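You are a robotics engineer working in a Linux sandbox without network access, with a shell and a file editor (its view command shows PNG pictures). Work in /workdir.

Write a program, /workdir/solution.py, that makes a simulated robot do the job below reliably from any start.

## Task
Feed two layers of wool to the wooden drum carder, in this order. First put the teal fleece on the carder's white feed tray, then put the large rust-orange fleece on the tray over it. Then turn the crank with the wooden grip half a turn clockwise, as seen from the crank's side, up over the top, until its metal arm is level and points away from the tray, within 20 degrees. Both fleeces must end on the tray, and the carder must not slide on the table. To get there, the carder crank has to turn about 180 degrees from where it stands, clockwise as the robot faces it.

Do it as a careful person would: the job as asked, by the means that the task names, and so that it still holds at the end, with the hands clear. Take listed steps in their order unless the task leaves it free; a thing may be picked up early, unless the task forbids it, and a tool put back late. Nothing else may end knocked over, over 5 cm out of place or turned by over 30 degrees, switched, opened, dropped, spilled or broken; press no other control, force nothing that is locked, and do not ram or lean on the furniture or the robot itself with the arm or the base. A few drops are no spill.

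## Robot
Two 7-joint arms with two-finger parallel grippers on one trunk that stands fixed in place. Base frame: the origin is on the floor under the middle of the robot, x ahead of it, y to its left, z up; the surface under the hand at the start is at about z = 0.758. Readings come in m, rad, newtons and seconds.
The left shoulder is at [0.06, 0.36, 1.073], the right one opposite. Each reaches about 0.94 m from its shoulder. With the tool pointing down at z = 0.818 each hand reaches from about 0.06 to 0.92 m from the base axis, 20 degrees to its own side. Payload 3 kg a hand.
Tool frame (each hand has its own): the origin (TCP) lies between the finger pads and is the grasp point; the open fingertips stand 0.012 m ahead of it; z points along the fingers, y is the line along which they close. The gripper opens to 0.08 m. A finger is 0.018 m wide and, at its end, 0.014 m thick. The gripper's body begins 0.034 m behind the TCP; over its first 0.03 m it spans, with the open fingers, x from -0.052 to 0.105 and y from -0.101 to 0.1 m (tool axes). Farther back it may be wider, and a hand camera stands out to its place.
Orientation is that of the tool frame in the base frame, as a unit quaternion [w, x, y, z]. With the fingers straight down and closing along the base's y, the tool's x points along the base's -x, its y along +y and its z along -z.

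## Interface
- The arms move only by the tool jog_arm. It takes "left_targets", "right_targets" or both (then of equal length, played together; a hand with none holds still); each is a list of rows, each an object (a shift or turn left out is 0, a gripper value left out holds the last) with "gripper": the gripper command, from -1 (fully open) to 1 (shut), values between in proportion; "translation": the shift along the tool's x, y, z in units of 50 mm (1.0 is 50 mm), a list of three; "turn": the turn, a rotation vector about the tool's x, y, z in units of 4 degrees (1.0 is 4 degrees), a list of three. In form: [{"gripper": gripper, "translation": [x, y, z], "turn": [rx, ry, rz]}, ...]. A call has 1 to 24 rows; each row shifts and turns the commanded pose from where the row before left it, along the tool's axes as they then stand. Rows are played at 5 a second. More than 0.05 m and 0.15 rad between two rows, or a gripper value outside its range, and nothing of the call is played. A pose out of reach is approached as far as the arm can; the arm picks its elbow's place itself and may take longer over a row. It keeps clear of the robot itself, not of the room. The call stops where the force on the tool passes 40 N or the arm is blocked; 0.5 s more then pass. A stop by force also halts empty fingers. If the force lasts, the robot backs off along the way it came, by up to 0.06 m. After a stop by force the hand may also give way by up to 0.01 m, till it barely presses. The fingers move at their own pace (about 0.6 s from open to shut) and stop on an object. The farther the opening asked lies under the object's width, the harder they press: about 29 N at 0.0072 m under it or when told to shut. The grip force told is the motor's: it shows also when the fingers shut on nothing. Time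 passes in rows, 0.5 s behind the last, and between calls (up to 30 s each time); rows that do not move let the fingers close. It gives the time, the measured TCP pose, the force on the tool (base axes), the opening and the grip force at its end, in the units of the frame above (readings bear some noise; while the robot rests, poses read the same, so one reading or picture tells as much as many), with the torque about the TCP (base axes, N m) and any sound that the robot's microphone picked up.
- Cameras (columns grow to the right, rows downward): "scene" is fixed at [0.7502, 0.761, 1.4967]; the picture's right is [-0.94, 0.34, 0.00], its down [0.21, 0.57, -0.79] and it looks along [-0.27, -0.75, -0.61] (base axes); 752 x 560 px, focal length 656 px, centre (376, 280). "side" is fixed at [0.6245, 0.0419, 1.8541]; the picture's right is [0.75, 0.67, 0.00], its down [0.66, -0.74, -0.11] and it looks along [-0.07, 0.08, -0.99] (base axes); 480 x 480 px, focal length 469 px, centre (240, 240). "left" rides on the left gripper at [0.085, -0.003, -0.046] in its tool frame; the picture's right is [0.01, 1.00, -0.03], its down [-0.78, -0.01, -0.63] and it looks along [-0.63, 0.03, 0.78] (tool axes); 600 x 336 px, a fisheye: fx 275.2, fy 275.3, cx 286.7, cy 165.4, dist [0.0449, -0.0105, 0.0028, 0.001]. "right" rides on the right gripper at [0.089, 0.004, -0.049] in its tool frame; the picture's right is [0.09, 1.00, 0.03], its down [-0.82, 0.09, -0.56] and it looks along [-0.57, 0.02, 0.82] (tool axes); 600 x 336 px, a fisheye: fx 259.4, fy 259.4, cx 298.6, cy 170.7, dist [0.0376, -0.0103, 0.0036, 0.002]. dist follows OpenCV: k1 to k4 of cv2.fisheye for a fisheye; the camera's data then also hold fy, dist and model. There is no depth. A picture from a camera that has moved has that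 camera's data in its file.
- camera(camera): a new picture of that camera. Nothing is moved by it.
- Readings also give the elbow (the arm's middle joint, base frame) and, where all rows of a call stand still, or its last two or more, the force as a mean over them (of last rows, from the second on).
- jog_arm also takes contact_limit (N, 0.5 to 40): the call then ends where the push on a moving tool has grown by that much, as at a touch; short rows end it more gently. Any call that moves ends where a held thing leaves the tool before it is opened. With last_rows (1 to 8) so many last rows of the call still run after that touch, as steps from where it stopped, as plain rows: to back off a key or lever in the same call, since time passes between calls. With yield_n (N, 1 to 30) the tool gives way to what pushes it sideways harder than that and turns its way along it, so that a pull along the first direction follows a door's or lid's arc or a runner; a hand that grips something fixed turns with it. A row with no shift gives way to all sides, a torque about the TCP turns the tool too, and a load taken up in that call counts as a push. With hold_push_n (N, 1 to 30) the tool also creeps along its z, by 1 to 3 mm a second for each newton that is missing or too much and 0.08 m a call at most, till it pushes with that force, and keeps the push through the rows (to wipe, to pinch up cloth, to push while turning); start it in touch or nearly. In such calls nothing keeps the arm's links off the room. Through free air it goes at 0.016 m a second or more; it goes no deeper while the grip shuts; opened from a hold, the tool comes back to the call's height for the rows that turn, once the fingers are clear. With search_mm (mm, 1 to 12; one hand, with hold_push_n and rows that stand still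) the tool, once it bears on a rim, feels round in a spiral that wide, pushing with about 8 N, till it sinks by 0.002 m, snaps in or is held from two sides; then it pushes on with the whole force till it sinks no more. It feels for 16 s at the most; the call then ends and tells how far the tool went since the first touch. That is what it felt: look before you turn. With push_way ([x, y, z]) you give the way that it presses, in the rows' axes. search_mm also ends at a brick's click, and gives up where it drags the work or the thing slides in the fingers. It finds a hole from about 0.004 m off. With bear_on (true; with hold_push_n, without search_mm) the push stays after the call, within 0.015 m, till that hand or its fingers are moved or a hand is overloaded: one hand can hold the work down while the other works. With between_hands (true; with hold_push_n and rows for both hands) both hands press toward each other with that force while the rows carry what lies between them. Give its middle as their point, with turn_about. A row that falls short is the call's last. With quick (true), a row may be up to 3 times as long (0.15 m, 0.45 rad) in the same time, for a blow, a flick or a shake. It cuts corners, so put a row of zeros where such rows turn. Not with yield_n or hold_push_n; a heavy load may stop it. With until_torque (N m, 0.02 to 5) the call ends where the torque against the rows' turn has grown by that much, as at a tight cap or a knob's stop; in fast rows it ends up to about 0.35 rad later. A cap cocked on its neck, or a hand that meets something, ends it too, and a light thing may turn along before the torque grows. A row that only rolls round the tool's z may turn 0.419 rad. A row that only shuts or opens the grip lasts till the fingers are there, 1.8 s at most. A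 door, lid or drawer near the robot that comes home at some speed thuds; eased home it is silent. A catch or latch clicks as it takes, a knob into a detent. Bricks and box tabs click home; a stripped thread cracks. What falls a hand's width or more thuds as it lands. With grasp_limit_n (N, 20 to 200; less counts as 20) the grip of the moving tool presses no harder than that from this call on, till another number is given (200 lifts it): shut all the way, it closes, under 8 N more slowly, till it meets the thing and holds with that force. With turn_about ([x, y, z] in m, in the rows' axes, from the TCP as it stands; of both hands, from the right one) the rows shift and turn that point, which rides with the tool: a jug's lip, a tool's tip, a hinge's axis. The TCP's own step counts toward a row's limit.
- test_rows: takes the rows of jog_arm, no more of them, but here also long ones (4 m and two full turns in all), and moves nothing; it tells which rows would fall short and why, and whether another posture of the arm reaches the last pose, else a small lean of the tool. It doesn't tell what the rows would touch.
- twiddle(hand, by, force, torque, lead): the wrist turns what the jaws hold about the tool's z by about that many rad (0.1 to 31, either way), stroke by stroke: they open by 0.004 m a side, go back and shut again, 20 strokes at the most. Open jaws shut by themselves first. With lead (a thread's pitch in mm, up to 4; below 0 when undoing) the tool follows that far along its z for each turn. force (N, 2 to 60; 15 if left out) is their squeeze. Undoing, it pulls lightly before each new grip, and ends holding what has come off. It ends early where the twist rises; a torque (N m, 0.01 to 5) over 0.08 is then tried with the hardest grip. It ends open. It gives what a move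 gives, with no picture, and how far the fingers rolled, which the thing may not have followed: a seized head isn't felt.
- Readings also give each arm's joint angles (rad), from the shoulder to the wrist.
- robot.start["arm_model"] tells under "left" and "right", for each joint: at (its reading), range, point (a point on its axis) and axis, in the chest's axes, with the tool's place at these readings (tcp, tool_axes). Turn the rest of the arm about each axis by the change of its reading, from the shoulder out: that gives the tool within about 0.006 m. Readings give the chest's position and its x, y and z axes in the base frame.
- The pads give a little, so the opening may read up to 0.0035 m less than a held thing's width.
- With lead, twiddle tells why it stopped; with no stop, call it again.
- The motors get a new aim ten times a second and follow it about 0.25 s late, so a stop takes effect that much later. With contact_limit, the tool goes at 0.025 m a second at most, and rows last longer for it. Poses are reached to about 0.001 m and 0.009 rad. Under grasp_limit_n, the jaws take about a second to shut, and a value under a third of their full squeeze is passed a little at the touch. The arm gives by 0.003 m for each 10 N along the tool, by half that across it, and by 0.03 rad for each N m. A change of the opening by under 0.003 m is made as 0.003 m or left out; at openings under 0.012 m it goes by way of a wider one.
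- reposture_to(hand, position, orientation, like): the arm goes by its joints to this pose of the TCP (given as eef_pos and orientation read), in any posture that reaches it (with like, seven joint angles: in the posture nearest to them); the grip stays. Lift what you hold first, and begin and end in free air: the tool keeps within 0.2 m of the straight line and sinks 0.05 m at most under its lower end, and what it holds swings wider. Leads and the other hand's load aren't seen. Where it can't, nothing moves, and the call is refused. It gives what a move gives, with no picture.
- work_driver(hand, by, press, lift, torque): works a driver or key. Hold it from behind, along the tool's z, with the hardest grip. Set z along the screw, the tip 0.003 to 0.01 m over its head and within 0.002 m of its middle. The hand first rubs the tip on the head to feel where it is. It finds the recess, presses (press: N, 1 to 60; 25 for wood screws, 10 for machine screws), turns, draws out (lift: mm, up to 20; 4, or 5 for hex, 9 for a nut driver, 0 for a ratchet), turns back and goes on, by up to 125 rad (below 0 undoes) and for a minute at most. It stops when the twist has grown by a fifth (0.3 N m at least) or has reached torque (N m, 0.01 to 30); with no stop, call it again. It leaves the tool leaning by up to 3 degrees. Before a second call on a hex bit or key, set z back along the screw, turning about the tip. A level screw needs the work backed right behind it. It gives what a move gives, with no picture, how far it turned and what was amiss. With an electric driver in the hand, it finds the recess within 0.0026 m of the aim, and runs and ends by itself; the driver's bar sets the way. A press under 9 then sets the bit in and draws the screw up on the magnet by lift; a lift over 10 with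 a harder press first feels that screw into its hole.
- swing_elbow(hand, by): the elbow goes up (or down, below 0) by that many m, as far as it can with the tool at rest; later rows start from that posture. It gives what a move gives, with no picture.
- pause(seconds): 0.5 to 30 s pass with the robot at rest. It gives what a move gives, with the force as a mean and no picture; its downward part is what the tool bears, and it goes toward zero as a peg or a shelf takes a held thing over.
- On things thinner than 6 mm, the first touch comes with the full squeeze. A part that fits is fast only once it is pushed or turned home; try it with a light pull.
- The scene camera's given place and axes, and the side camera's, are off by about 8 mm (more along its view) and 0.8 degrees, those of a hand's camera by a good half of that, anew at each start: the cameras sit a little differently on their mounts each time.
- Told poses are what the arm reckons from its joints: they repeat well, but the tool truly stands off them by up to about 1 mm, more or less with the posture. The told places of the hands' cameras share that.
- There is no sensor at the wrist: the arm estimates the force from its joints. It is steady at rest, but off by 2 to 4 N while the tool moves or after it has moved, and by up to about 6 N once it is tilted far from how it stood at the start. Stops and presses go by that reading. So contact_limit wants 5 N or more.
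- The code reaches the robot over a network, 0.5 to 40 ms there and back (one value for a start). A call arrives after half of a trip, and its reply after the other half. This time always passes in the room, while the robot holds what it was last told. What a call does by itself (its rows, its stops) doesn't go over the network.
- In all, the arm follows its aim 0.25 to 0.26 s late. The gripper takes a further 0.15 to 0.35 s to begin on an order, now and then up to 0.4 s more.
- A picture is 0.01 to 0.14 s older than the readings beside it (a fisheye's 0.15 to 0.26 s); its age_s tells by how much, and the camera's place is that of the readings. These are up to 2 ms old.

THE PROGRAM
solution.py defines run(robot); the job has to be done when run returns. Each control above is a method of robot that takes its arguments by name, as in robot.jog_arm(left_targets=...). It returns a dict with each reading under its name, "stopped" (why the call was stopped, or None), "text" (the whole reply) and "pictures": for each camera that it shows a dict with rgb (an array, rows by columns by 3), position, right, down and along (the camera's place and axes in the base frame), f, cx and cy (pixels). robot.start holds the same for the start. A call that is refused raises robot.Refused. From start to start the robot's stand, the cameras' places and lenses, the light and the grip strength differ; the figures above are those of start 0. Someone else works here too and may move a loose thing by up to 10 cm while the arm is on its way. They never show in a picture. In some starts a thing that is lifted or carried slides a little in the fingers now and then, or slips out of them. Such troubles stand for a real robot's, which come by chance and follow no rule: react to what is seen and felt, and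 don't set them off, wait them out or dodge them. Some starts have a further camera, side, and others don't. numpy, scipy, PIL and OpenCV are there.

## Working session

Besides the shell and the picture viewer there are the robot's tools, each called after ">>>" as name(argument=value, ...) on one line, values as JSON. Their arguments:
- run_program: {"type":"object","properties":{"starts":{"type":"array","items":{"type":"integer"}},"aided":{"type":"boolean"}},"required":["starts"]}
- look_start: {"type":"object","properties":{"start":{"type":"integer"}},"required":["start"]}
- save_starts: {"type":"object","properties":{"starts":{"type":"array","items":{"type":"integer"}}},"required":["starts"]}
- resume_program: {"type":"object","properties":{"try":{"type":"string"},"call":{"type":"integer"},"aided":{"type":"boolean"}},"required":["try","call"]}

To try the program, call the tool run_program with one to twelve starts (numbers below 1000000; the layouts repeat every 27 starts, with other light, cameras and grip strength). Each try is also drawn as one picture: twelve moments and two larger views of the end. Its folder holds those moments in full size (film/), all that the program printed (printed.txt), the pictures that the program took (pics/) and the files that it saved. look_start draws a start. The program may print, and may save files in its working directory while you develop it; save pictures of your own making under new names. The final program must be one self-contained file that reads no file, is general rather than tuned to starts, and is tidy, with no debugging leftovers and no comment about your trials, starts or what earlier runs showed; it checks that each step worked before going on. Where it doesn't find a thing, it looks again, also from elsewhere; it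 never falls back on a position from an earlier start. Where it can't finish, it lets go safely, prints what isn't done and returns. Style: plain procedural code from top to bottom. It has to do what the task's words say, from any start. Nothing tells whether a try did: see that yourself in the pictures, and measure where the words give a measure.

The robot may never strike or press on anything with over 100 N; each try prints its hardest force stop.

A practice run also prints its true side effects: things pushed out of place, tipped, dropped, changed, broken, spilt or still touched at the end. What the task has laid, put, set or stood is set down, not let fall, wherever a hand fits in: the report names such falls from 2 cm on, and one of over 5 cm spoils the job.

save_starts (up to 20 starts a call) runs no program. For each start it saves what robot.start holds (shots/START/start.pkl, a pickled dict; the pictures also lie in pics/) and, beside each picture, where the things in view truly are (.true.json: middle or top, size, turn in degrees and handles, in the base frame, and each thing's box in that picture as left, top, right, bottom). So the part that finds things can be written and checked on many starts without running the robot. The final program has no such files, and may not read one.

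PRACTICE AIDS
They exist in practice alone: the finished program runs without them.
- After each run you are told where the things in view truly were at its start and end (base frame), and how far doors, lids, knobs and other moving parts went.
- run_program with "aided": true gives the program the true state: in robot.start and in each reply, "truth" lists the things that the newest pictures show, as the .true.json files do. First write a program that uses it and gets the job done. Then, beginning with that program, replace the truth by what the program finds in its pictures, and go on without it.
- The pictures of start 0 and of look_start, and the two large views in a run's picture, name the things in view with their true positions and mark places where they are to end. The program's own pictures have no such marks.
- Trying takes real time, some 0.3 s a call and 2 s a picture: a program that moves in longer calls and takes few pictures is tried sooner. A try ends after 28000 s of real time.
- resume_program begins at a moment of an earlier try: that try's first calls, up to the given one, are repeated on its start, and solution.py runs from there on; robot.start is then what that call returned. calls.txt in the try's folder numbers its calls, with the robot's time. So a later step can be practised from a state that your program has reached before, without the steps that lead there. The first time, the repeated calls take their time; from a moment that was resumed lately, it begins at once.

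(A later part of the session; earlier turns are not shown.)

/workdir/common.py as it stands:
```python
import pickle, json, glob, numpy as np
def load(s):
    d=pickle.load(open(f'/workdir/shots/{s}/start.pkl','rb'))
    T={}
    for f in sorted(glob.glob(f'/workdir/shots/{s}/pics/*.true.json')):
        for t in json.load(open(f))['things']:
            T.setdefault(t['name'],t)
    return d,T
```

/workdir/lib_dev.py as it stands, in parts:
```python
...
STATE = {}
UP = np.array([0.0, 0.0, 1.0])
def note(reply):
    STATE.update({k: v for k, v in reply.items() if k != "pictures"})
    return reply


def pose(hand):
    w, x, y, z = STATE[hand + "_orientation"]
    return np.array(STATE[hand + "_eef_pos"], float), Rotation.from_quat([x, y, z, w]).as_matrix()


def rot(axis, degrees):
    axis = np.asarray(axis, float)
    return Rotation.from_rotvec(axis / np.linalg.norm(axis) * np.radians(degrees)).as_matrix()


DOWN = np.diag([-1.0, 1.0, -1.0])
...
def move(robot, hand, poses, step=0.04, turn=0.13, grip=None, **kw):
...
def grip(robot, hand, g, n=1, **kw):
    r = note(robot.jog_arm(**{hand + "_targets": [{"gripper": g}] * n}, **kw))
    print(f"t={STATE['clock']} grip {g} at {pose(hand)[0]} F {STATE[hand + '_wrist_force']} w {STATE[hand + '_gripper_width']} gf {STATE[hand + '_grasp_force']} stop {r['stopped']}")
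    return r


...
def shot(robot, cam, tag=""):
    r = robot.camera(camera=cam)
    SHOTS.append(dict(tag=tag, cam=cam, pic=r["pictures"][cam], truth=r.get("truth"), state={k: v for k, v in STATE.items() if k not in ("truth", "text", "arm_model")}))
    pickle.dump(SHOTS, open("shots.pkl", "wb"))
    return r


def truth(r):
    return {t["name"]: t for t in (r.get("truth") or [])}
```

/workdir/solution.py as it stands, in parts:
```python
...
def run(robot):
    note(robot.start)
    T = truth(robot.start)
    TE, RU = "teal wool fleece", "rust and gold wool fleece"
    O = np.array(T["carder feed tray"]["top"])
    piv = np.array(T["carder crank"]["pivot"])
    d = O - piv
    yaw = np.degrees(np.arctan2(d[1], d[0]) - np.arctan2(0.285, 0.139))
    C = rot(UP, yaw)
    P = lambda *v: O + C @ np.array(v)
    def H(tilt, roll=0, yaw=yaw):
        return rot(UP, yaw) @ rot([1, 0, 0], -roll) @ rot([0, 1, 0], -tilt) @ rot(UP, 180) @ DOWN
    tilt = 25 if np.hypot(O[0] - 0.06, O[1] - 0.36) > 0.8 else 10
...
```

View /workdir/runs/004_start10/film.png

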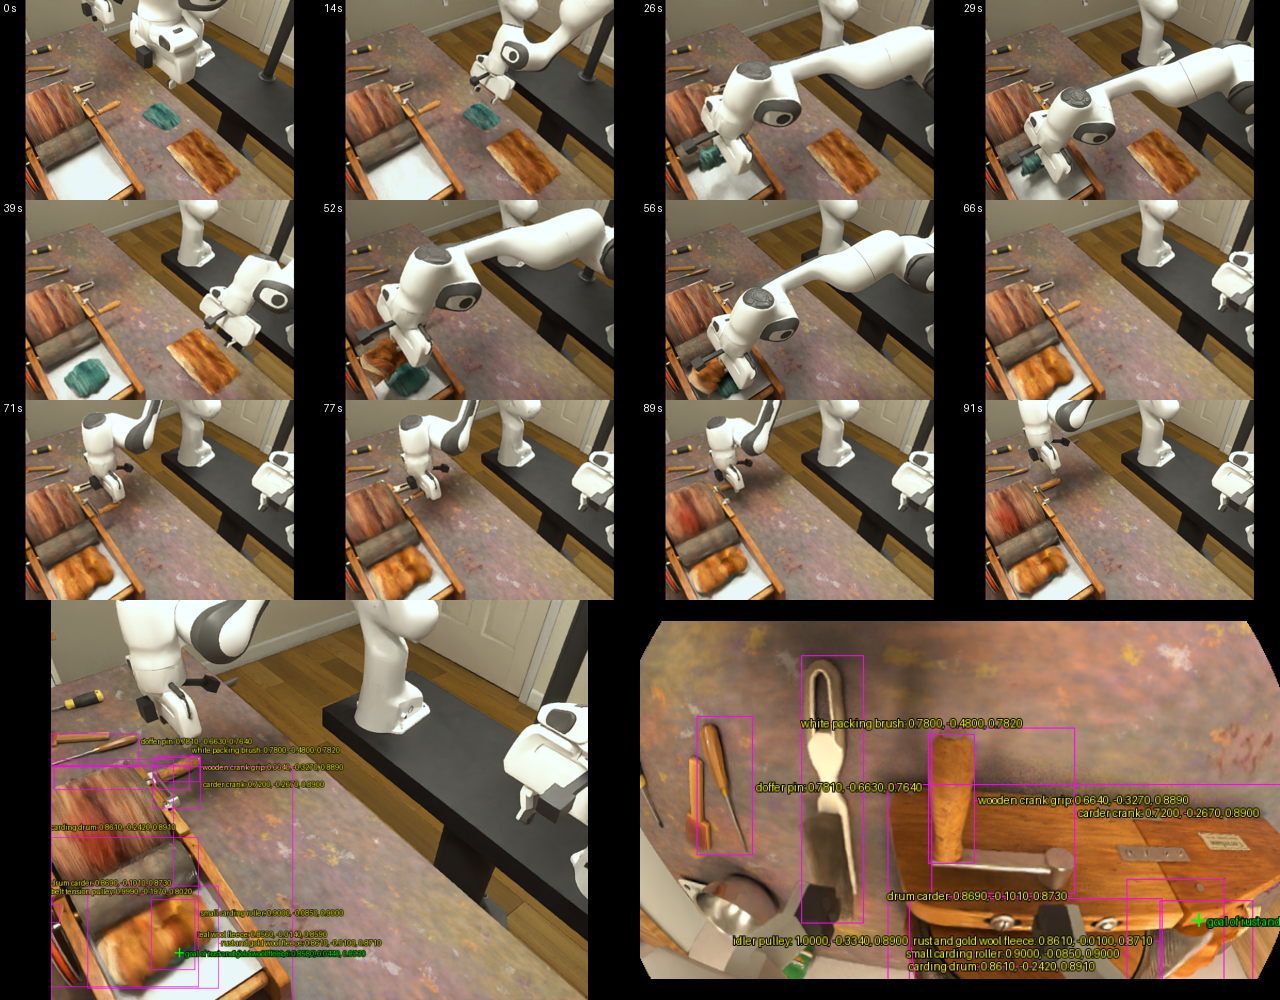

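View /workdir/v/a.jpg

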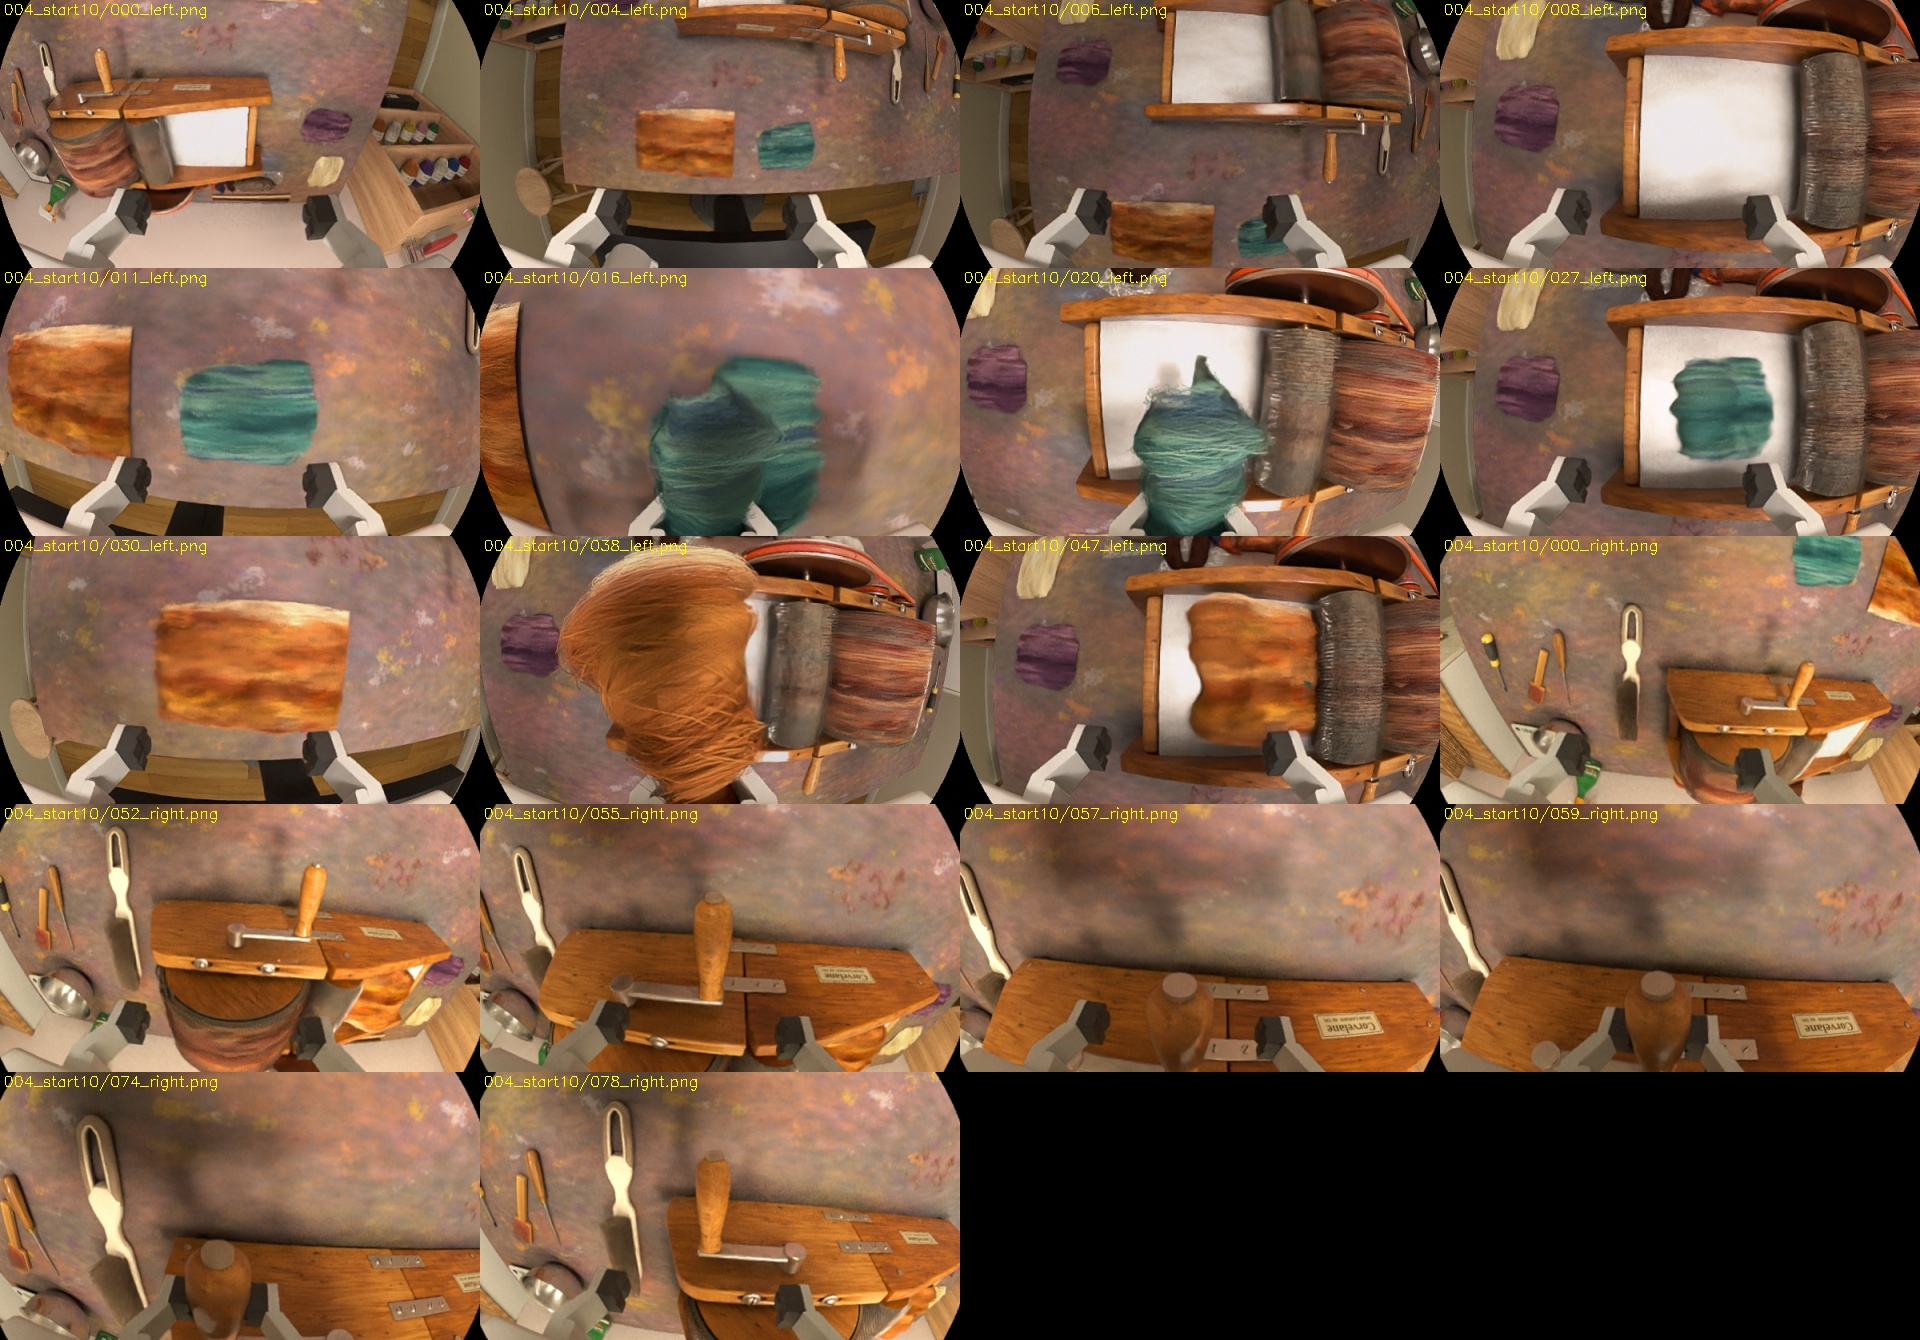

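```bash
cd /workdir; python3 - <<'E'
from common import *
tab={}
for s in range(27):
    d,T=load(s); t=T['carder feed tray']['top']; tab[s]=t
    print(s,t,round(float(np.hypot(t[0]-.06,t[1]-.36)),3), end=' | ')
open('layouts.py','w').write('LAYOUTS = '+repr(tab)+'\n')
E
cat > exp3.py <<'E'

def cloth(robot, names, O, C, cam="left", tag=""):
    T = truth(shot(robot, cam, tag))
    for n in names:
        t = T.get(n)
        if t:
            print("   CLOTH", tag, n[:4], "c", np.round((np.array(t["centre"]) - O) @ C, 3), "own", np.round((np.array(t["own_corners"]) - O) @ C, 3).tolist(), "hull", np.round((np.array(t["corners"]) - O) @ C, 3)[:, :2].tolist(), "top", round(t["top_z"] - O[2], 3), t["lies_open"])
    return T


def run(robot):
    note(robot.start)
    T = truth(robot.start)
    TE, RU = "teal wool fleece", "rust and gold wool fleece"
    O = np.array(T["carder feed tray"]["top"])
    lay = min(LAYOUTS, key=lambda s: np.linalg.norm(O - LAYOUTS[s]))
    V = VARIANTS[lay]
    print("VARIANT", V)
    piv = np.array(T["carder crank"]["pivot"])
    d = O - piv
    yaw = np.degrees(np.arctan2(d[1], d[0]) - np.arctan2(0.285, 0.139))
    C = rot(UP, yaw)
    P = lambda *v: O + C @ np.array(v)
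    def H(tilt, roll=0, yaw=yaw):
        return rot(UP, yaw) @ rot([1, 0, 0], -roll) @ rot([0, 1, 0], -tilt) @ rot(UP, 180) @ DOWN
    tilt = 25 if np.hypot(O[0] - 0.06, O[1] - 0.36) > 0.79 else 12
    move(robot, "right", [([0.42, -0.5, 1.15], DOWN)])
    move(robot, "left", [([0.55, 0.12, 1.22], rot(UP, -90) @ DOWN), ([0.62, 0.06, 1.25], H(39, yaw=0))], turn=0.145)
    shot(robot, "left", "survey")
    move(robot, "left", [(P(-0.05, -0.01, 0.2), H(39))])
    shot(robot, "left", "tray")
    move(robot, "left", [(P(-0.05, 0.1, 0.17), H(39))])
    shot(robot, "left", "tray")
    move(robot, "left", [([0.42, 0.04, 1.15], H(30, yaw=0))])
    T.update(cloth(robot, [TE, RU], O, C, tag="table"))

    def pick(n, off, dyaw, lift):
        R = H(tilt, yaw=yaw + dyaw)
        for h in (0.17, 0.08, 0.03):
            for k in range(3):
                c = np.array(T[n]["centre"]) + C @ [0, off, 0]
                move(robot, "left", [(c + [0, 0, h], R)])
                T.update(cloth(robot, [n], O, C, tag=f"{n[:4]}{h}"))
                if np.linalg.norm(np.array(T[n]["centre"]) + C @ [0, off, 0] - c) < 0.005:
                    break
        move(robot, "left", [(c + [0, 0, -0.01], R)], step=0.004, contact_limit=6)
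        cloth(robot, [n], O, C, tag=f"{n[:4]}touch")
        grip(robot, "left", 1, n=6, hold_push_n=5, push_way=(R.T @ -UP).tolist())
        move(robot, "left", [(c + [0, 0, lift], R)], step=0.03)
        cloth(robot, [n], O, C, tag=f"{n[:4]}held")

    pick(TE, V["toff"], 4, 0.25)
    move(robot, "left", [(P(0, V["ty"], 0.15), H(tilt))])
    move(robot, "left", [(P(0, V["ty"], 0.07), H(tilt))], step=0.02)
    move(robot, "left", [(P(0, V["ty"], V["tz"]), H(tilt))], step=0.005, contact_limit=8)
    cloth(robot, [TE], O, C, tag="tealdown")
    grip(robot, "left", -1)
    move(robot, "left", [(P(0, V["ty"], 0.1), H(tilt)), (P(-0.05, 0.03, 0.18), H(39))], step=0.02)
    cloth(robot, [TE], O, C, tag="teallaid")
    move(robot, "left", [(P(-0.25, 0.06, 0.16), H(30))])
    pick(RU, V["roff"], 0, 0.30 + V["roff"])
    path = V["path"]
    move(robot, "left", [(P(0, 0.02, 0.19 + V["roff"]), H(tilt, 10))])
    move(robot, "left", [(P(0, *path[0][:2]), H(tilt, path[0][2]))], step=0.02)
    cloth(robot, [RU], O, C, tag="rusthang")
    move(robot, "left", [(P(0, y, z), H(tilt, r)) for y, z, r in path[1:]], step=0.005, contact_limit=8)
    cloth(robot, [RU, TE], O, C, tag="rustdown")
    y, z, r = path[-1]
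    if V["follow"]:
        R = H(tilt, r)
        note(robot.jog_arm(left_targets=[{"gripper": g, "translation": (R.T @ C @ [0, 0.005 if i > 0 else 0, 0] / 0.05).tolist()} for i, g in enumerate(np.linspace(0.7, -1, 8))]))
        y += 0.035
    else:
        grip(robot, "left", V["open"])
    move(robot, "left", [(P(0, y, 0.1), H(tilt)), (P(-0.05, 0.03, 0.18), H(39))], step=0.02, )
    grip(robot, "left", -1)
    cloth(robot, [RU, TE], O, C, tag="rustlaid")
    move(robot, "left", [([0.5, 0.35, 1.15], H(20))])
    R = C @ DOWN
    g = P(-0.205, -0.2 + 0.004, 0.0365)
    move(robot, "right", [(P(-0.2, -0.33, 0.2), R)])
    shot(robot, "right", "crank")
    move(robot, "right", [(P(-0.12, -0.285, 0.2), R)])
    shot(robot, "right", "crank")
    move(robot, "right", [(P(-0.12, -0.15, 0.2), R)])
    shot(robot, "right", "crank")
    move(robot, "right", [(g + [0, 0, 0.15], R), (g + [0, 0, 0.08], R)])
    shot(robot, "right", "crank")
    move(robot, "right", [(g, R)], step=0.02)
    F0 = np.array(STATE["right_wrist_force"])
    grip(robot, "right", -0.1)
    r = grip(robot, "right", 1, n=10, yield_n=3, grasp_limit_n=20)
    print(r["text"])
    arc = lambda b: C @ [0, 0.085 * np.cos(np.radians(b)), 0.085 * np.sin(np.radians(b))]
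    for a in range(0, 180, 15):
        F = np.array(STATE["right_wrist_force"]) - F0
        rad = arc(a) / 0.085
        ease = (rad * (rad @ F) + C[:, 0] * (C[:, 0] @ F)) * 0.00012
        Rn = pose("right")[1]
        r = note(robot.jog_arm(right_targets=[{"translation": (Rn.T @ (arc(b + 5) - arc(b) + ease / 3) / 0.05).tolist()} for b in (a, a + 5, a + 10)]))
        F = (np.array(STATE["right_wrist_force"]) - F0)
        print("crank", a + 15, np.round((pose("right")[0] - O) @ C, 4), "ax/rad/tan", np.round([F @ C[:, 0], F @ arc(a + 15) / 0.085, F @ arc(a + 105) / 0.085], 1), STATE["right_wrist_torque"], STATE["right_gripper_width"], r["stopped"])
    grip(robot, "right", -1)
    move(robot, "right", [(pose("right")[0] + [0, 0, 0.16], R), (P(-0.12, -0.42, 0.2), R)])
    shot(robot, "right", "crankend")
    move(robot, "right", [(P(-0.12, -0.285, 0.2), R)])
    shot(robot, "right", "crankend")
    cloth(robot, [RU, TE], O, C, "scene", "end")
E
cat > var.py <<'E'
VARIANTS = {
 7: dict(toff=0, ty=0.025, tz=0.02, roff=0.035, path=[(-0.02,0.155,15),(-0.015,0.14,15),(0.04,0.095,10),(0.075,0.06,5),(0.085,0.03,0)], follow=0, open=-1),
 12: dict(toff=0, ty=0.02, tz=0.02, roff=0.035, path=[(-0.045,0.155,15),(-0.04,0.14,15),(0.015,0.095,10),(0.05,0.06,5),(0.06,0.03,0)], follow=1, open=-1),
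 1: dict(toff=0, ty=0.02, tz=0.03, roff=0.035, path=[(-0.03,0.155,15),(-0.025,0.14,15),(0.03,0.095,10),(0.065,0.06,5),(0.075,0.03,0)], follow=0, open=0.2),
 4: dict(toff=0, ty=0.025, tz=0.016, roff=0.05, path=[(-0.025,0.17,15),(-0.02,0.155,15),(0.04,0.105,10),(0.08,0.06,5),(0.095,0.03,0)], follow=0, open=-1),
}
E
cat lib_dev.py layouts.py var.py exp3.py > solution.py
```

```text
0 [0.821, 0.225, 0.856] 0.773 | 1 [0.783, 0.094, 0.851] 0.77 | 2 [0.851, 0.038, 0.854] 0.854 | 3 [0.758, 0.092, 0.851] 0.748 | 4 [0.793, 0.017, 0.866] 0.809 | 5 [0.766, 0.051, 0.859] 0.771 | 6 [0.752, -0.05, 0.864] 0.804 | 7 [0.769, -0.112, 0.864] 0.852 | 8 [0.767, 0.13, 0.867] 0.743 | 9 [0.781, -0.092, 0.866] 0.851 | 10 [0.858, 0.044, 0.853] 0.858 | 11 [0.785, 0.072, 0.861] 0.78 | 12 [0.746, 0.023, 0.855] 0.764 | 13 [0.75, 0.105, 0.851] 0.736 | 14 [0.785, 0.078, 0.849] 0.778 | 15 [0.792, 0.108, 0.867] 0.774 | 16 [0.798, 0.022, 0.868] 0.812 | 17 [0.782, 0.162, 0.858] 0.749 | 18 [0.75, -0.037, 0.864] 0.796 | 19 [0.772, 0.125, 0.853] 0.75 | 20 [0.745, 0.05, 0.856] 0.752 | 21 [0.757, 0.082, 0.854] 0.75 | 22 [0.763, 0.051, 0.864] 0.768 | 23 [0.75, 0.042, 0.861] 0.76 | 24 [0.758, 0.108, 0.863] 0.742 | 25 [0.747, 0.058, 0.853] 0.75 | 26 [0.759, 0.097, 0.863] 0.747 | 
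```

>>> run_program(starts=[7,12,1,4], aided=true)

```text
start 7: the program ran to its end; ended at 103 s after 79 calls; force stops 0; side effects: none; picture: runs/005_start7/film.png
truly, at the start (base frame, m): teal wool fleece middle [0.358, -0.209, 0.768], its own corners [[0.297, -0.127, 0.768], [0.293, -0.287, 0.768], [0.418, -0.29, 0.768], [0.422, -0.13, 0.768]], 100% lying open; carder feed tray top [0.769, -0.112, 0.864], turned -95.0 degrees; rust and gold wool fleece middle [0.383, 0.06, 0.768], its own corners [[0.303, 0.197, 0.768], [0.278, -0.06, 0.768], [0.464, -0.077, 0.768], [0.488, 0.18, 0.768]], 100% lying open; carder crank middle [0.605, -0.357, 0.9], turned to -130.0 degrees (shut 0.0, open 360.0); wooden crank grip middle [0.554, -0.293, 0.9], turned to -0.0 degrees (shut 0.0, open 360.0); carding drum middle [0.743, -0.395, 0.9], turned to -130.0 degrees (shut 0.0, open 360.0); small carding roller middle [0.798, -0.245, 0.911], turned to 34.9 degrees (shut 0.0, open 360.0)
truly, at the end (base frame, m): teal wool fleece middle [0.773, -0.104, 0.868], its own corners [[0.706, -0.036, 0.866], [0.72, -0.14, 0.866], [0.834, -0.129, 0.866], [0.831, -0.027, 0.866]], 85% lying open; carder feed tray top [0.769, -0.112, 0.864], turned -95.0 degrees; rust and gold wool fleece middle [0.774, -0.08, 0.877], its own corners [[0.726, -0.057, 0.872], [0.679, -0.171, 0.866], [0.861, -0.177, 0.866], [0.837, -0.056, 0.867]], 64% lying open; carder crank middle [0.6, -0.408, 0.9], turned to 51.0 degrees (shut 0.0, open 360.0); wooden crank grip middle [0.538, -0.461, 0.899], turned to -175.4 degrees (shut 0.0, open 360.0); carding drum middle [0.743, -0.397, 0.901], turned to 51.0 degrees (shut 0.0, open 360.0); small carding roller middle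 [0.798, -0.245, 0.911], turned to -13.7 degrees (shut 0.0, open 360.0); drum carder middle [0.765, -0.257, 0.883], turned -95.0 degrees; idler pulley middle [0.872, -0.502, 0.9], turned to -48.9 degrees (shut 0.0, open 360.0); white packing brush middle [0.627, -0.638, 0.793], turned -7.0 degrees
truly, parts that move: carder crank turns from 0 (shut) to 360 (open) degrees: -130 at the start, -130 to 51 on the way, 51 at the end; wooden crank grip turns from 0 (shut) to 360 (open) degrees: -0 at the start, -175.9 to 4.7 on the way, -175.4 at the end; carding drum turns from 0 (shut) to 360 (open) degrees: -130 at the start, -130 to 51 on the way, 51 at the end; small carding roller turns from 0 (shut) to 360 (open) degrees: 34.9 at the start, -13.7 to 34.9 on the way, -13.7 at the end; idler pulley turns from 0 (shut) to 360 (open) degrees: 124.7 at the start, -48.9 to 124.7 on the way, -48.9 at the end
.004]
right_wrist_force: [0.3, -2.5, -0.7]
right_mean force: [-0.2, -2.75, -0.87]
right_wrist_torque: [-0.07, -0.06, 0.27]
right_gripper_width: 0.0263
right_grasp_force: 18.0
right_joint angles: [0.038, 0.115, 0.101, 2.428, -0.033, 0.602, 0.269]
right_elbow: [0.1781, -0.347, 1.3769]
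right joints allow a turn about the tool's z of: [1.745, -4.014]
chest position: [-0.0, -0.0002, 1.0729]
chest axes: [[1.0, 0.0, 0.0], [0.0, 1.0, 0.0001], [0.0, -0.0001, 1.0]]
crank 15 [-0.205  -0.2031  0.0578] ax/rad/tan [ 0.7 -0.9 -1.3] [-0.03, -0.07, 0.03] 0.0263 None
crank 30 [-0.2049 -0.2114  0.0775] ax/rad/tan [ 2.4 -1.4 -2.4] [0.04, 0.15, 0.1] 0.0263 None
crank 45 [-0.205  -0.2249  0.0957] ax/rad/tan [-1.  -0.6 -1.7] [0.26, 0.1, 0.25] 0.0263 None
crank 60 [-0.2051 -0.2423  0.1093] ax/rad/tan [-0.1 -0.9 -1.6] [-0.04, -0.04, 0.3] 0.0263 None
crank 75 [-0.205  -0.2631  0.1179] ax/rad/tan [ 0.2 -0.  -0.7] [0.19, 0.04, 0.26] 0.0263 None
crank 90 [-0.2051 -0.2855  0.1204] ax/rad/tan [ 0.9 -0.5 -0.2] [-0.03, 0.07, 0.35] 0.0263 None
crank 105 [-0.2048 -0.3076  0.1176] ax/rad/tan [-1.2  0.9 -0.1] [0.04, -0.1, 0.39] 0.0263 None
crank 120 [-0.2049 -0.3283  0.109 ] ax/rad/tan [ 1.  -1.1 -0.4] [0.0, -0.05, 0.32] 0.0263 None
crank 135 [-0.205  -0.3463  0.0944] ax/rad/tan [1.5 2.2 0.6] [-0.01, -0.16, 0.4] 0.0263 None
crank 150 [-0.2048 -0.3592  0.0774] ax/rad/tan [-1.   0.9  0.4] [0.05, -0.09, 0.43] 0.0263 None
crank 165 [-0.2049 -0.3675  0.0566] ax/rad/tan [-0.6  0.7 -0.3] [0.12, -0.26, 0.43] 0.0263 None
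crank 180 [-0.2051 -0.3699  0.0343] ax/rad/tan [0.9 0.9 1. ] [-0.05, -0.21, 0.43] 0.0263 None
t=99.4 grip -1 at [ 0.5296 -0.4607  0.8982] F [-0.6, -0.4, -0.7] w 0.0799 gf 0.2 stop None
t=101.7 move right at [ 0.6091 -0.5187  1.0649] err [-0.0003 -0.0001  0.0009] ang 0.2 F [-1.5, 1.0, -1.1] w 0.0799 stop None q [-0.162, 0.077, -0.122, 1.99, 0.012, 1.075, -0.19]
t=103.0 move right at [ 0.6214 -0.3838  1.0634] err [-0.0009  0.0004 -0.0006] ang 0.4 F [-0.5, -0.1, -1.2] w 0.0799 stop None q [-0.031, 0.049, -0.009, 2.028, -0.005, 1.061, 0.054]
   CLOTH end rust c [0.002 0.032 0.013] own [[-0.048, 0.051, 0.008], [-0.084, -0.067, 0.002], [0.098, -0.056, 0.002], [0.062, 0.062, 0.003]] hull [[0.098, -0.056], [0.087, 0.104], [-0.09, 0.095], [-0.084, -0.067]] top 0.027 0.64
   CLOTH end teal c [0.003 0.008 0.004] own [[-0.07, 0.07, 0.002], [-0.046, -0.033, 0.002], [0.066, -0.011, 0.002], [0.054, 0.091, 0.002]] hull [[0.072, -0.036], [0.054, 0.091], [-0.07, 0.07], [-0.048, -0.054]] top 0.013 0.85

start 12: the program ran to its end; ended at 107 s after 79 calls; force stops 0; side effects: none; picture: runs/005_start12/film.png
truly, at the start (base frame, m): teal wool fleece middle [0.346, -0.109, 0.759], its own corners [[0.278, -0.034, 0.759], [0.288, -0.193, 0.759], [0.413, -0.185, 0.759], [0.403, -0.026, 0.759]], 100% lying open; carder feed tray top [0.746, 0.023, 0.855], turned -90.0 degrees; rust and gold wool fleece middle [0.347, 0.161, 0.759], its own corners [[0.255, 0.29, 0.759], [0.253, 0.032, 0.759], [0.439, 0.031, 0.759], [0.441, 0.289, 0.759]], 100% lying open; carder crank middle [0.605, -0.235, 0.891], turned to -130.0 degrees (shut 0.0, open 360.0); wooden crank grip middle [0.549, -0.176, 0.891], turned to -0.0 degrees (shut 0.0, open 360.0); carding drum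 middle [0.746, -0.261, 0.891], turned to -130.0 degrees (shut 0.0, open 360.0); small carding roller middle [0.787, -0.107, 0.902], turned to 34.9 degrees (shut 0.0, open 360.0)
truly, at the end (base frame, m): teal wool fleece middle [0.746, 0.036, 0.858], its own corners [[0.679, 0.111, 0.858], [0.687, -0.047, 0.857], [0.811, -0.04, 0.857], [0.805, 0.117, 0.857]], 100% lying open; carder feed tray top [0.746, 0.024, 0.855], turned -90.0 degrees; rust and gold wool fleece middle [0.744, 0.054, 0.871], its own corners [[0.675, 0.098, 0.861], [0.65, -0.044, 0.857], [0.835, -0.047, 0.858], [0.835, 0.058, 0.858]], 66% lying open; carder crank middle [0.605, -0.286, 0.891], turned to 50.5 degrees (shut 0.0, open 360.0); wooden crank grip middle [0.547, -0.345, 0.891], turned to -175.2 degrees (shut 0.0, open 360.0); carding drum middle [0.745, -0.262, 0.892], turned to 50.5 degrees (shut 0.0, open 360.0); small carding roller middle [0.787, -0.106, 0.902], turned to -13.5 degrees (shut 0.0, open 360.0); drum carder middle [0.755, -0.121, 0.874], turned -90.0 degrees; idler pulley middle [0.884, -0.356, 0.891], turned to -48.4 degrees (shut 0.0, open 360.0); white packing brush middle [0.671, -0.579, 0.783], turned 9.0 degrees
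truly, parts that move: carder crank turns from 0 (shut) to 360 (open) degrees: -130 at the start, -130 to 50.7 on the way, 50.5 at the end; wooden crank grip turns from 0 (shut) to 360 (open) degrees: -0 at the start, -175.4 to 5.2 on the way, -175.2 at the end; carding drum turns from 0 (shut) to 360 (open) degrees: -130 at the start, -130 to 50.7 on the way, 50.5 at the end; small carding roller turns from 0 (shut) to 360 (open) degrees: 34.9 at the start, -13.6 to 34.9 on the way, -13.5 at the end; idler pulley turns from 0 (shut) to 360 (open) degrees: 124.7 at the start, -48.6 to 124.7 on the way, -48.4 at the end
0, -0.002]
right_wrist_force: [0.6, -2.0, 0.8]
right_mean force: [0.49, -2.05, 0.77]
right_wrist_torque: [-0.26, 0.29, -0.15]
right_gripper_width: 0.0262
right_grasp_force: 17.2
right_joint angles: [0.201, 0.197, 0.162, 2.346, -0.059, 0.607, 0.417]
right_elbow: [0.1961, -0.319, 1.3672]
right joints allow a turn about the tool's z of: [1.745, -4.712]
chest position: [0.0, 0.0002, 1.073]
chest axes: [[1.0, 0.0, 0.0], [0.0, 1.0, 0.0001], [0.0, -0.0001, 1.0]]
crank 15 [-0.2044 -0.2029  0.0563] ax/rad/tan [ 0.1 -4.4 -1.9] [-0.03, 0.29, -0.08] 0.0262 None
crank 30 [-0.2043 -0.2114  0.0773] ax/rad/tan [ 0.7 -1.8 -0.9] [-0.06, 0.24, -0.25] 0.0262 None
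crank 45 [-0.2043 -0.2246  0.0949] ax/rad/tan [ 0.3 -1.3 -0.6] [-0.15, 0.19, -0.22] 0.0262 None
crank 60 [-0.2044 -0.2424  0.1086] ax/rad/tan [-0.7 -0.2 -0. ] [0.06, 0.16, -0.09] 0.0262 None
crank 75 [-0.2043 -0.2626  0.117 ] ax/rad/tan [ 0.8 -0.5 -1.3] [-0.11, 0.37, -0.05] 0.0262 None
crank 90 [-0.2044 -0.2854  0.1201] ax/rad/tan [ 0.2  0.  -0.7] [0.0, 0.26, -0.14] 0.0262 None
crank 105 [-0.2043 -0.3075  0.117 ] ax/rad/tan [-0.9 -0.7  1.4] [0.05, 0.02, -0.03] 0.0262 None
crank 120 [-0.2045 -0.3278  0.1086] ax/rad/tan [0.8 0.5 1. ] [0.04, 0.39, 0.06] 0.0262 None
crank 135 [-0.2045 -0.3455  0.095 ] ax/rad/tan [0.6 0.3 1.6] [0.07, 0.44, 0.09] 0.0262 None
crank 150 [-0.2043 -0.3586  0.0773] ax/rad/tan [-1.4 -1.   0.3] [0.09, 0.19, 0.18] 0.0262 None
crank 165 [-0.2043 -0.3674  0.0562] ax/rad/tan [ 0.2 -1.6  2.6] [0.01, 0.01, 0.08] 0.0262 None
crank 180 [-0.2047 -0.3701  0.0343] ax/rad/tan [-0.3  0.1  1.3] [-0.2, 0.15, -0.04] 0.0262 None
t=104.0 grip -1 at [ 0.5388 -0.3456  0.8896] F [-0.2, 1.1, 0.0] w 0.08 gf 0.0 stop None
t=106.0 move right at [ 0.6225 -0.3962  1.0549] err [-0.0005 -0.0001 -0.0001] ang 0.3 F [-1.0, 0.3, 1.3] w 0.08 stop None q [-0.021, 0.066, -0.045, 2.03, 0.002, 1.051, -0.059]
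t=107.3 move right at [ 0.6249 -0.2606  1.054 ] err [ 0.0009  0.0005 -0.001 ] ang 0.4 F [0.2, -0.4, 0.3] w 0.08 stop None q [0.108, 0.089, 0.068, 2.002, -0.01, 1.044, 0.192]
   CLOTH end rust c [-0.002  0.031  0.016] own [[-0.072, 0.074, 0.006], [-0.096, -0.068, 0.002], [0.089, -0.069, 0.003], [0.089, 0.036, 0.003]] hull [[0.089, -0.069], [0.085, 0.104], [-0.095, 0.096], [-0.096, -0.068]] top 0.046 0.66
   CLOTH end teal c [-0.     0.013  0.003] own [[-0.068, 0.088, 0.003], [-0.059, -0.07, 0.002], [0.065, -0.063, 0.002], [0.058, 0.094, 0.002]] hull [[0.065, -0.063], [0.058, 0.094], [-0.068, 0.088], [-0.059, -0.07]] top 0.004 1.0

start 1: the program ran to its end; ended at 101 s after 79 calls; force stops 0; side effects: none; picture: runs/005_start1/film.png
truly, at the start (base frame, m): teal wool fleece middle [0.401, -0.085, 0.755], its own corners [[0.325, -0.018, 0.755], [0.354, -0.175, 0.755], [0.477, -0.153, 0.755], [0.448, 0.005, 0.755]], 100% lying open; carder feed tray top [0.783, 0.094, 0.851], turned -84.0 degrees; rust and gold wool fleece middle [0.371, 0.183, 0.755], its own corners [[0.264, 0.301, 0.755], [0.293, 0.044, 0.755], [0.478, 0.065, 0.755], [0.449, 0.322, 0.755]], 100% lying open; carder crank middle [0.674, -0.179, 0.887], turned to -130.0 degrees (shut 0.0, open 360.0); wooden crank grip middle [0.611, -0.127, 0.887], turned to -0.0 degrees (shut 0.0, open 360.0); carding drum middle [0.816, -0.188, 0.886], turned to -130.0 degrees (shut 0.0, open 360.0)
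truly, at the end (base frame, m): teal wool fleece middle [0.773, 0.124, 0.859], its own corners [[0.693, 0.158, 0.853], [0.716, 0.107, 0.854], [0.836, 0.14, 0.854], [0.81, 0.203, 0.854]], 69% lying open; carder feed tray top [0.783, 0.094, 0.851], turned -84.0 degrees; rust and gold wool fleece middle [0.777, 0.133, 0.869], its own corners [[0.685, 0.121, 0.853], [0.692, 0.038, 0.853], [0.871, 0.043, 0.853], [0.868, 0.12, 0.866]], 64% lying open; carder crank middle [0.679, -0.23, 0.887], turned to 50.7 degrees (shut 0.0, open 360.0); wooden crank grip middle [0.629, -0.296, 0.886], turned to -175.6 degrees (shut 0.0, open 360.0); carding drum middle [0.816, -0.19, 0.888], turned to 50.7 degrees (shut 0.0, open 360.0); small carding roller middle [0.839, -0.03, 0.898], turned to -13.6 degrees (shut 0.0, open 360.0); drum carder middle [0.81, -0.049, 0.87], turned -84.0 degrees; idler pulley middle [0.965, -0.267, 0.887], turned to -48.6 degrees (shut 0.0, open 360.0); belt tension pulley middle [0.949, -0.131, 0.799], turned to -72.2 degrees (shut 0.0, open 360.0); white packing brush middle [0.83, -0.444, 0.778], turned -13.0 degrees
truly, parts that move: carder crank turns from 0 (shut) to 360 (open) degrees: -130 at the start, -130 to 50.7 on the way, 50.7 at the end; wooden crank grip turns from 0 (shut) to 360 (open) degrees: -0 at the start, -175.6 to 4.7 on the way, -175.6 at the end; carding drum turns from 0 (shut) to 360 (open) degrees: -130 at the start, -130 to 50.7 on the way, 50.7 at the end; small carding roller turns from 0 (shut) to 360 (open) degrees: 34.9 at the start, -13.6 to 34.9 on the way, -13.6 at the end; belt tension pulley turns from 0 (shut) to 360 (open) degrees: 185.2 at the start, -72.2 to 185.2 on the way, -72.2 at the end; idler pulley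 turns from 0 (shut) to 360 (open) degrees: 124.7 at the start, -48.6 to 124.7 on the way, -48.6 at the end
9, 0.002]
right_wrist_force: [1.0, -1.7, 0.8]
right_mean force: [1.08, -2.31, 0.79]
right_wrist_torque: [-0.13, -0.04, 0.17]
right_gripper_width: 0.0263
right_grasp_force: 19.3
right_joint angles: [0.293, 0.379, 0.113, 2.075, -0.063, 0.688, 0.344]
right_elbow: [0.2418, -0.2948, 1.3359]
right joints allow a turn about the tool's z of: [2.443, -4.538]
chest position: [-0.0001, -0.0001, 1.073]
chest axes: [[1.0, 0.0, 0.0], [0.0, 1.0, 0.0001], [0.0, -0.0001, 1.0]]
crank 15 [-0.2038 -0.2038  0.0582] ax/rad/tan [ 1.1 -2.8 -1.4] [-0.01, 0.12, 0.02] 0.0263 None
crank 30 [-0.2038 -0.2122  0.0787] ax/rad/tan [-1.8 -1.3 -0.9] [-0.17, -0.04, 0.08] 0.0263 None
crank 45 [-0.2039 -0.2256  0.0956] ax/rad/tan [ 0.3 -3.6 -1.2] [0.03, 0.12, 0.12] 0.0263 None
crank 60 [-0.2037 -0.2436  0.1095] ax/rad/tan [-1.  -1.4 -0.7] [-0.09, 0.16, 0.42] 0.0263 None
crank 75 [-0.2037 -0.2639  0.1178] ax/rad/tan [-1.  -2.8 -0.4] [0.07, 0.19, 0.27] 0.0263 None
crank 90 [-0.2037 -0.2858  0.1208] ax/rad/tan [-1.1 -4.5  0.4] [0.2, 0.18, 0.13] 0.0263 None
crank 105 [-0.2036 -0.3082  0.1176] ax/rad/tan [ 0.9 -3.4  1.7] [0.07, 0.19, 0.15] 0.0263 None
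crank 120 [-0.2037 -0.3284  0.1092] ax/rad/tan [-0.1 -1.   1.4] [0.01, -0.04, 0.36] 0.0263 None
crank 135 [-0.2035 -0.3459  0.0959] ax/rad/tan [ 0.2 -0.3  1.1] [-0.06, -0.12, 0.46] 0.0263 None
crank 150 [-0.2037 -0.3594  0.0788] ax/rad/tan [-1.6  0.2  0.5] [-0.1, -0.08, 0.12] 0.0263 None
crank 165 [-0.2037 -0.3676  0.058 ] ax/rad/tan [ 1.9 -2.6 -1. ] [-0.24, -0.15, 0.1] 0.0263 None
crank 180 [-0.2036 -0.3708  0.0357] ax/rad/tan [1.  0.8 1.2] [0.01, -0.11, 0.13] 0.0263 None
t=97.2 grip -1 at [ 0.6212 -0.2971  0.8858] F [0.7, -0.7, -1.6] w 0.0799 gf 0.0 stop None
t=99.3 move right at [ 0.7102 -0.3355  1.0519] err [0.0003 0.0011 0.0009] ang 0.5 F [0.5, 1.5, 0.4] w 0.0799 stop None q [0.042, 0.332, -0.007, 1.67, 0.005, 1.147, -0.075]
t=100.7 move right at [ 0.6949 -0.2029  1.0491] err [-0.0001 -0.0004 -0.0019] ang 0.4 F [0.8, 0.7, 0.5] w 0.0799 stop None q [0.19, 0.339, 0.063, 1.669, -0.03, 1.134, 0.148]
   CLOTH end rust c [-0.002  0.039  0.018] own [[-0.094, 0.038, 0.002], [-0.097, -0.046, 0.002], [0.082, -0.06, 0.002], [0.087, 0.017, 0.015]] hull [[0.095, 0.096], [-0.087, 0.113], [-0.097, -0.046], [0.082, -0.06]] top 0.035 0.64
   CLOTH end teal c [-0.007  0.031  0.008] own [[-0.082, 0.074, 0.002], [-0.065, 0.02, 0.003], [0.058, 0.04, 0.003], [0.039, 0.105, 0.003]] hull [[0.063, 0.001], [0.039, 0.105], [-0.082, 0.074], [-0.058, -0.023]] top 0.023 0.69

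start 4: the program ran to its end; ended at 107 s after 79 calls; force stops 0; side effects: none; picture: runs/005_start4/film.png
truly, at the start (base frame, m): teal wool fleece middle [0.395, -0.124, 0.77], its own corners [[0.326, -0.05, 0.77], [0.34, -0.209, 0.77], [0.464, -0.199, 0.77], [0.451, -0.039, 0.77]], 100% lying open; carder feed tray top [0.793, 0.017, 0.866], turned -89.0 degrees; rust and gold wool fleece middle [0.391, 0.146, 0.77], its own corners [[0.296, 0.273, 0.77], [0.3, 0.015, 0.77], [0.486, 0.018, 0.77], [0.482, 0.276, 0.77]], 100% lying open; carder crank middle [0.657, -0.245, 0.902], turned to -130.0 degrees (shut 0.0, open 360.0); wooden crank grip middle [0.6, -0.186, 0.902], turned to -0.0 degrees (shut 0.0, open 360.0); carding drum middle [0.798, -0.267, 0.902], turned to -130.0 degrees (shut 0.0, open 360.0)
truly, at the end (base frame, m): teal wool fleece middle [0.794, 0.041, 0.869], its own corners [[0.725, 0.114, 0.869], [0.739, -0.042, 0.869], [0.862, -0.033, 0.869], [0.85, 0.126, 0.869]], 100% lying open; carder feed tray top [0.793, 0.017, 0.866], turned -89.0 degrees; rust and gold wool fleece middle [0.79, 0.076, 0.881], its own corners [[0.738, 0.138, 0.869], [0.711, -0.038, 0.869], [0.877, 0.008, 0.868], [0.865, 0.119, 0.873]], 67% lying open; carder crank middle [0.658, -0.296, 0.903], turned to 49.6 degrees (shut 0.0, open 360.0); wooden crank grip middle [0.602, -0.356, 0.903], turned to -177.6 degrees (shut 0.0, open 360.0); carding drum middle [0.798, -0.269, 0.903], turned to 49.6 degrees (shut 0.0, open 360.0); small carding roller middle [0.837, -0.112, 0.913], turned to -13.3 degrees (shut 0.0, open 360.0); drum carder middle [0.805, -0.128, 0.885], turned -89.0 degrees; idler pulley middle [0.939, -0.36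, 0.902], turned to -47.6 degrees (shut 0.0, open 360.0); white packing brush middle [0.735, -0.541, 0.795], turned -2.0 degrees
truly, parts that move: carder crank turns from 0 (shut) to 360 (open) degrees: -130 at the start, -130 to 50 on the way, 49.6 at the end; wooden crank grip turns from 0 (shut) to 360 (open) degrees: -0 at the start, -177.9 to 1.3 on the way, -177.6 at the end; carding drum turns from 0 (shut) to 360 (open) degrees: -130 at the start, -130 to 50 on the way, 49.6 at the end; small carding roller turns from 0 (shut) to 360 (open) degrees: 34.9 at the start, -13.4 to 34.9 on the way, -13.3 at the end; idler pulley turns from 0 (shut) to 360 (open) degrees: 124.7 at the start, -47.9 to 124.7 on the way, -47.6 at the end
wrist_force: [1.0, -2.2, -0.2]
right_mean force: [2.0, -2.98, -0.17]
right_wrist_torque: [0.03, -0.16, -0.08]
right_gripper_width: 0.0262
right_grasp_force: 20.6
right_joint angles: [0.218, 0.279, 0.105, 2.176, -0.094, 0.703, 0.379]
right_elbow: [0.2202, -0.316, 1.3541]
right joints allow a turn about the tool's z of: [1.745, -4.538]
chest position: [0.0, -0.0001, 1.0729]
chest axes: [[1.0, 0.0, 0.0], [0.0, 1.0, 0.0001], [0.0, -0.0001, 1.0]]
crank 15 [-0.2047 -0.2039  0.0572] ax/rad/tan [ 0.6 -3.5 -0.8] [0.3, 0.14, -0.16] 0.0262 None
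crank 30 [-0.2047 -0.2124  0.0772] ax/rad/tan [-0.9 -5.5 -1.5] [0.33, -0.06, -0.13] 0.0262 None
crank 45 [-0.2047 -0.2258  0.0945] ax/rad/tan [ 0.5 -2.1 -1.3] [0.02, 0.22, -0.05] 0.0262 None
crank 60 [-0.2047 -0.2432  0.1079] ax/rad/tan [ 2.  -5.2 -4.4] [-0.03, 0.17, -0.03] 0.0262 None
crank 75 [-0.2044 -0.2631  0.1164] ax/rad/tan [ 0.  -6.5 -3.2] [0.12, -0.13, 0.07] 0.0262 None
crank 90 [-0.2043 -0.2857  0.1194] ax/rad/tan [ 1.1 -6.3 -2.2] [0.12, -0.09, 0.1] 0.0262 None
crank 105 [-0.2043 -0.3073  0.1167] ax/rad/tan [ 0.9 -3.3 -2.9] [0.08, -0.07, 0.16] 0.0262 None
crank 120 [-0.2043 -0.3286  0.1082] ax/rad/tan [ 1.6 -2.4 -2.9] [-0.04, 0.03, 0.15] 0.0263 None
crank 135 [-0.2041 -0.3454  0.0953] ax/rad/tan [ 1.4  0.8 -1.9] [0.22, -0.09, 0.08] 0.0263 None
crank 150 [-0.2042 -0.3595  0.0773] ax/rad/tan [ 1.7  0.8 -0.6] [0.15, 0.16, 0.23] 0.0263 None
crank 165 [-0.2042 -0.3677  0.057 ] ax/rad/tan [ 1.1  1.8 -0.5] [0.25, -0.11, 0.08] 0.0263 None
crank 180 [-0.204  -0.3708  0.0346] ax/rad/tan [-0.2  1.1 -0.4] [0.27, 0.1, 0.23] 0.0263 None
t=103.5 grip -1 at [ 0.5933 -0.3561  0.9003] F [1.1, -0.8, -1.4] w 0.0797 gf 0.1 stop None
t=105.7 move right at [ 0.6774 -0.4053  1.065 ] err [-0.0003 -0.001  -0.001 ] ang 0.5 F [-0.5, -0.2, -0.5] w 0.0797 stop None q [-0.026, 0.223, -0.052, 1.792, 0.017, 1.133, -0.098]
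t=107.0 move right at [ 0.6772 -0.2692  1.065 ] err [ 0.001   0.0001 -0.001 ] ang 0.4 F [-0.1, -0.5, -0.5] w 0.0797 stop None q [0.115, 0.23, 0.035, 1.784, -0.012, 1.124, 0.147]
   CLOTH end rust c [-0.002  0.059  0.015] own [[-0.054, 0.122, 0.003], [-0.083, -0.054, 0.003], [0.084, -0.01, 0.002], [0.073, 0.101, 0.007]] hull [[0.096, -0.014], [0.071, 0.134], [-0.097, 0.113], [-0.083, -0.054]] top 0.046 0.67
   CLOTH end teal c [0.001 0.024 0.003] own [[-0.067, 0.098, 0.003], [-0.055, -0.058, 0.003], [0.068, -0.051, 0.003], [0.058, 0.108, 0.003]] hull [[0.068, -0.051], [0.058, 0.108], [-0.067, 0.098], [-0.055, -0.058]] top 0.004 1.0
```

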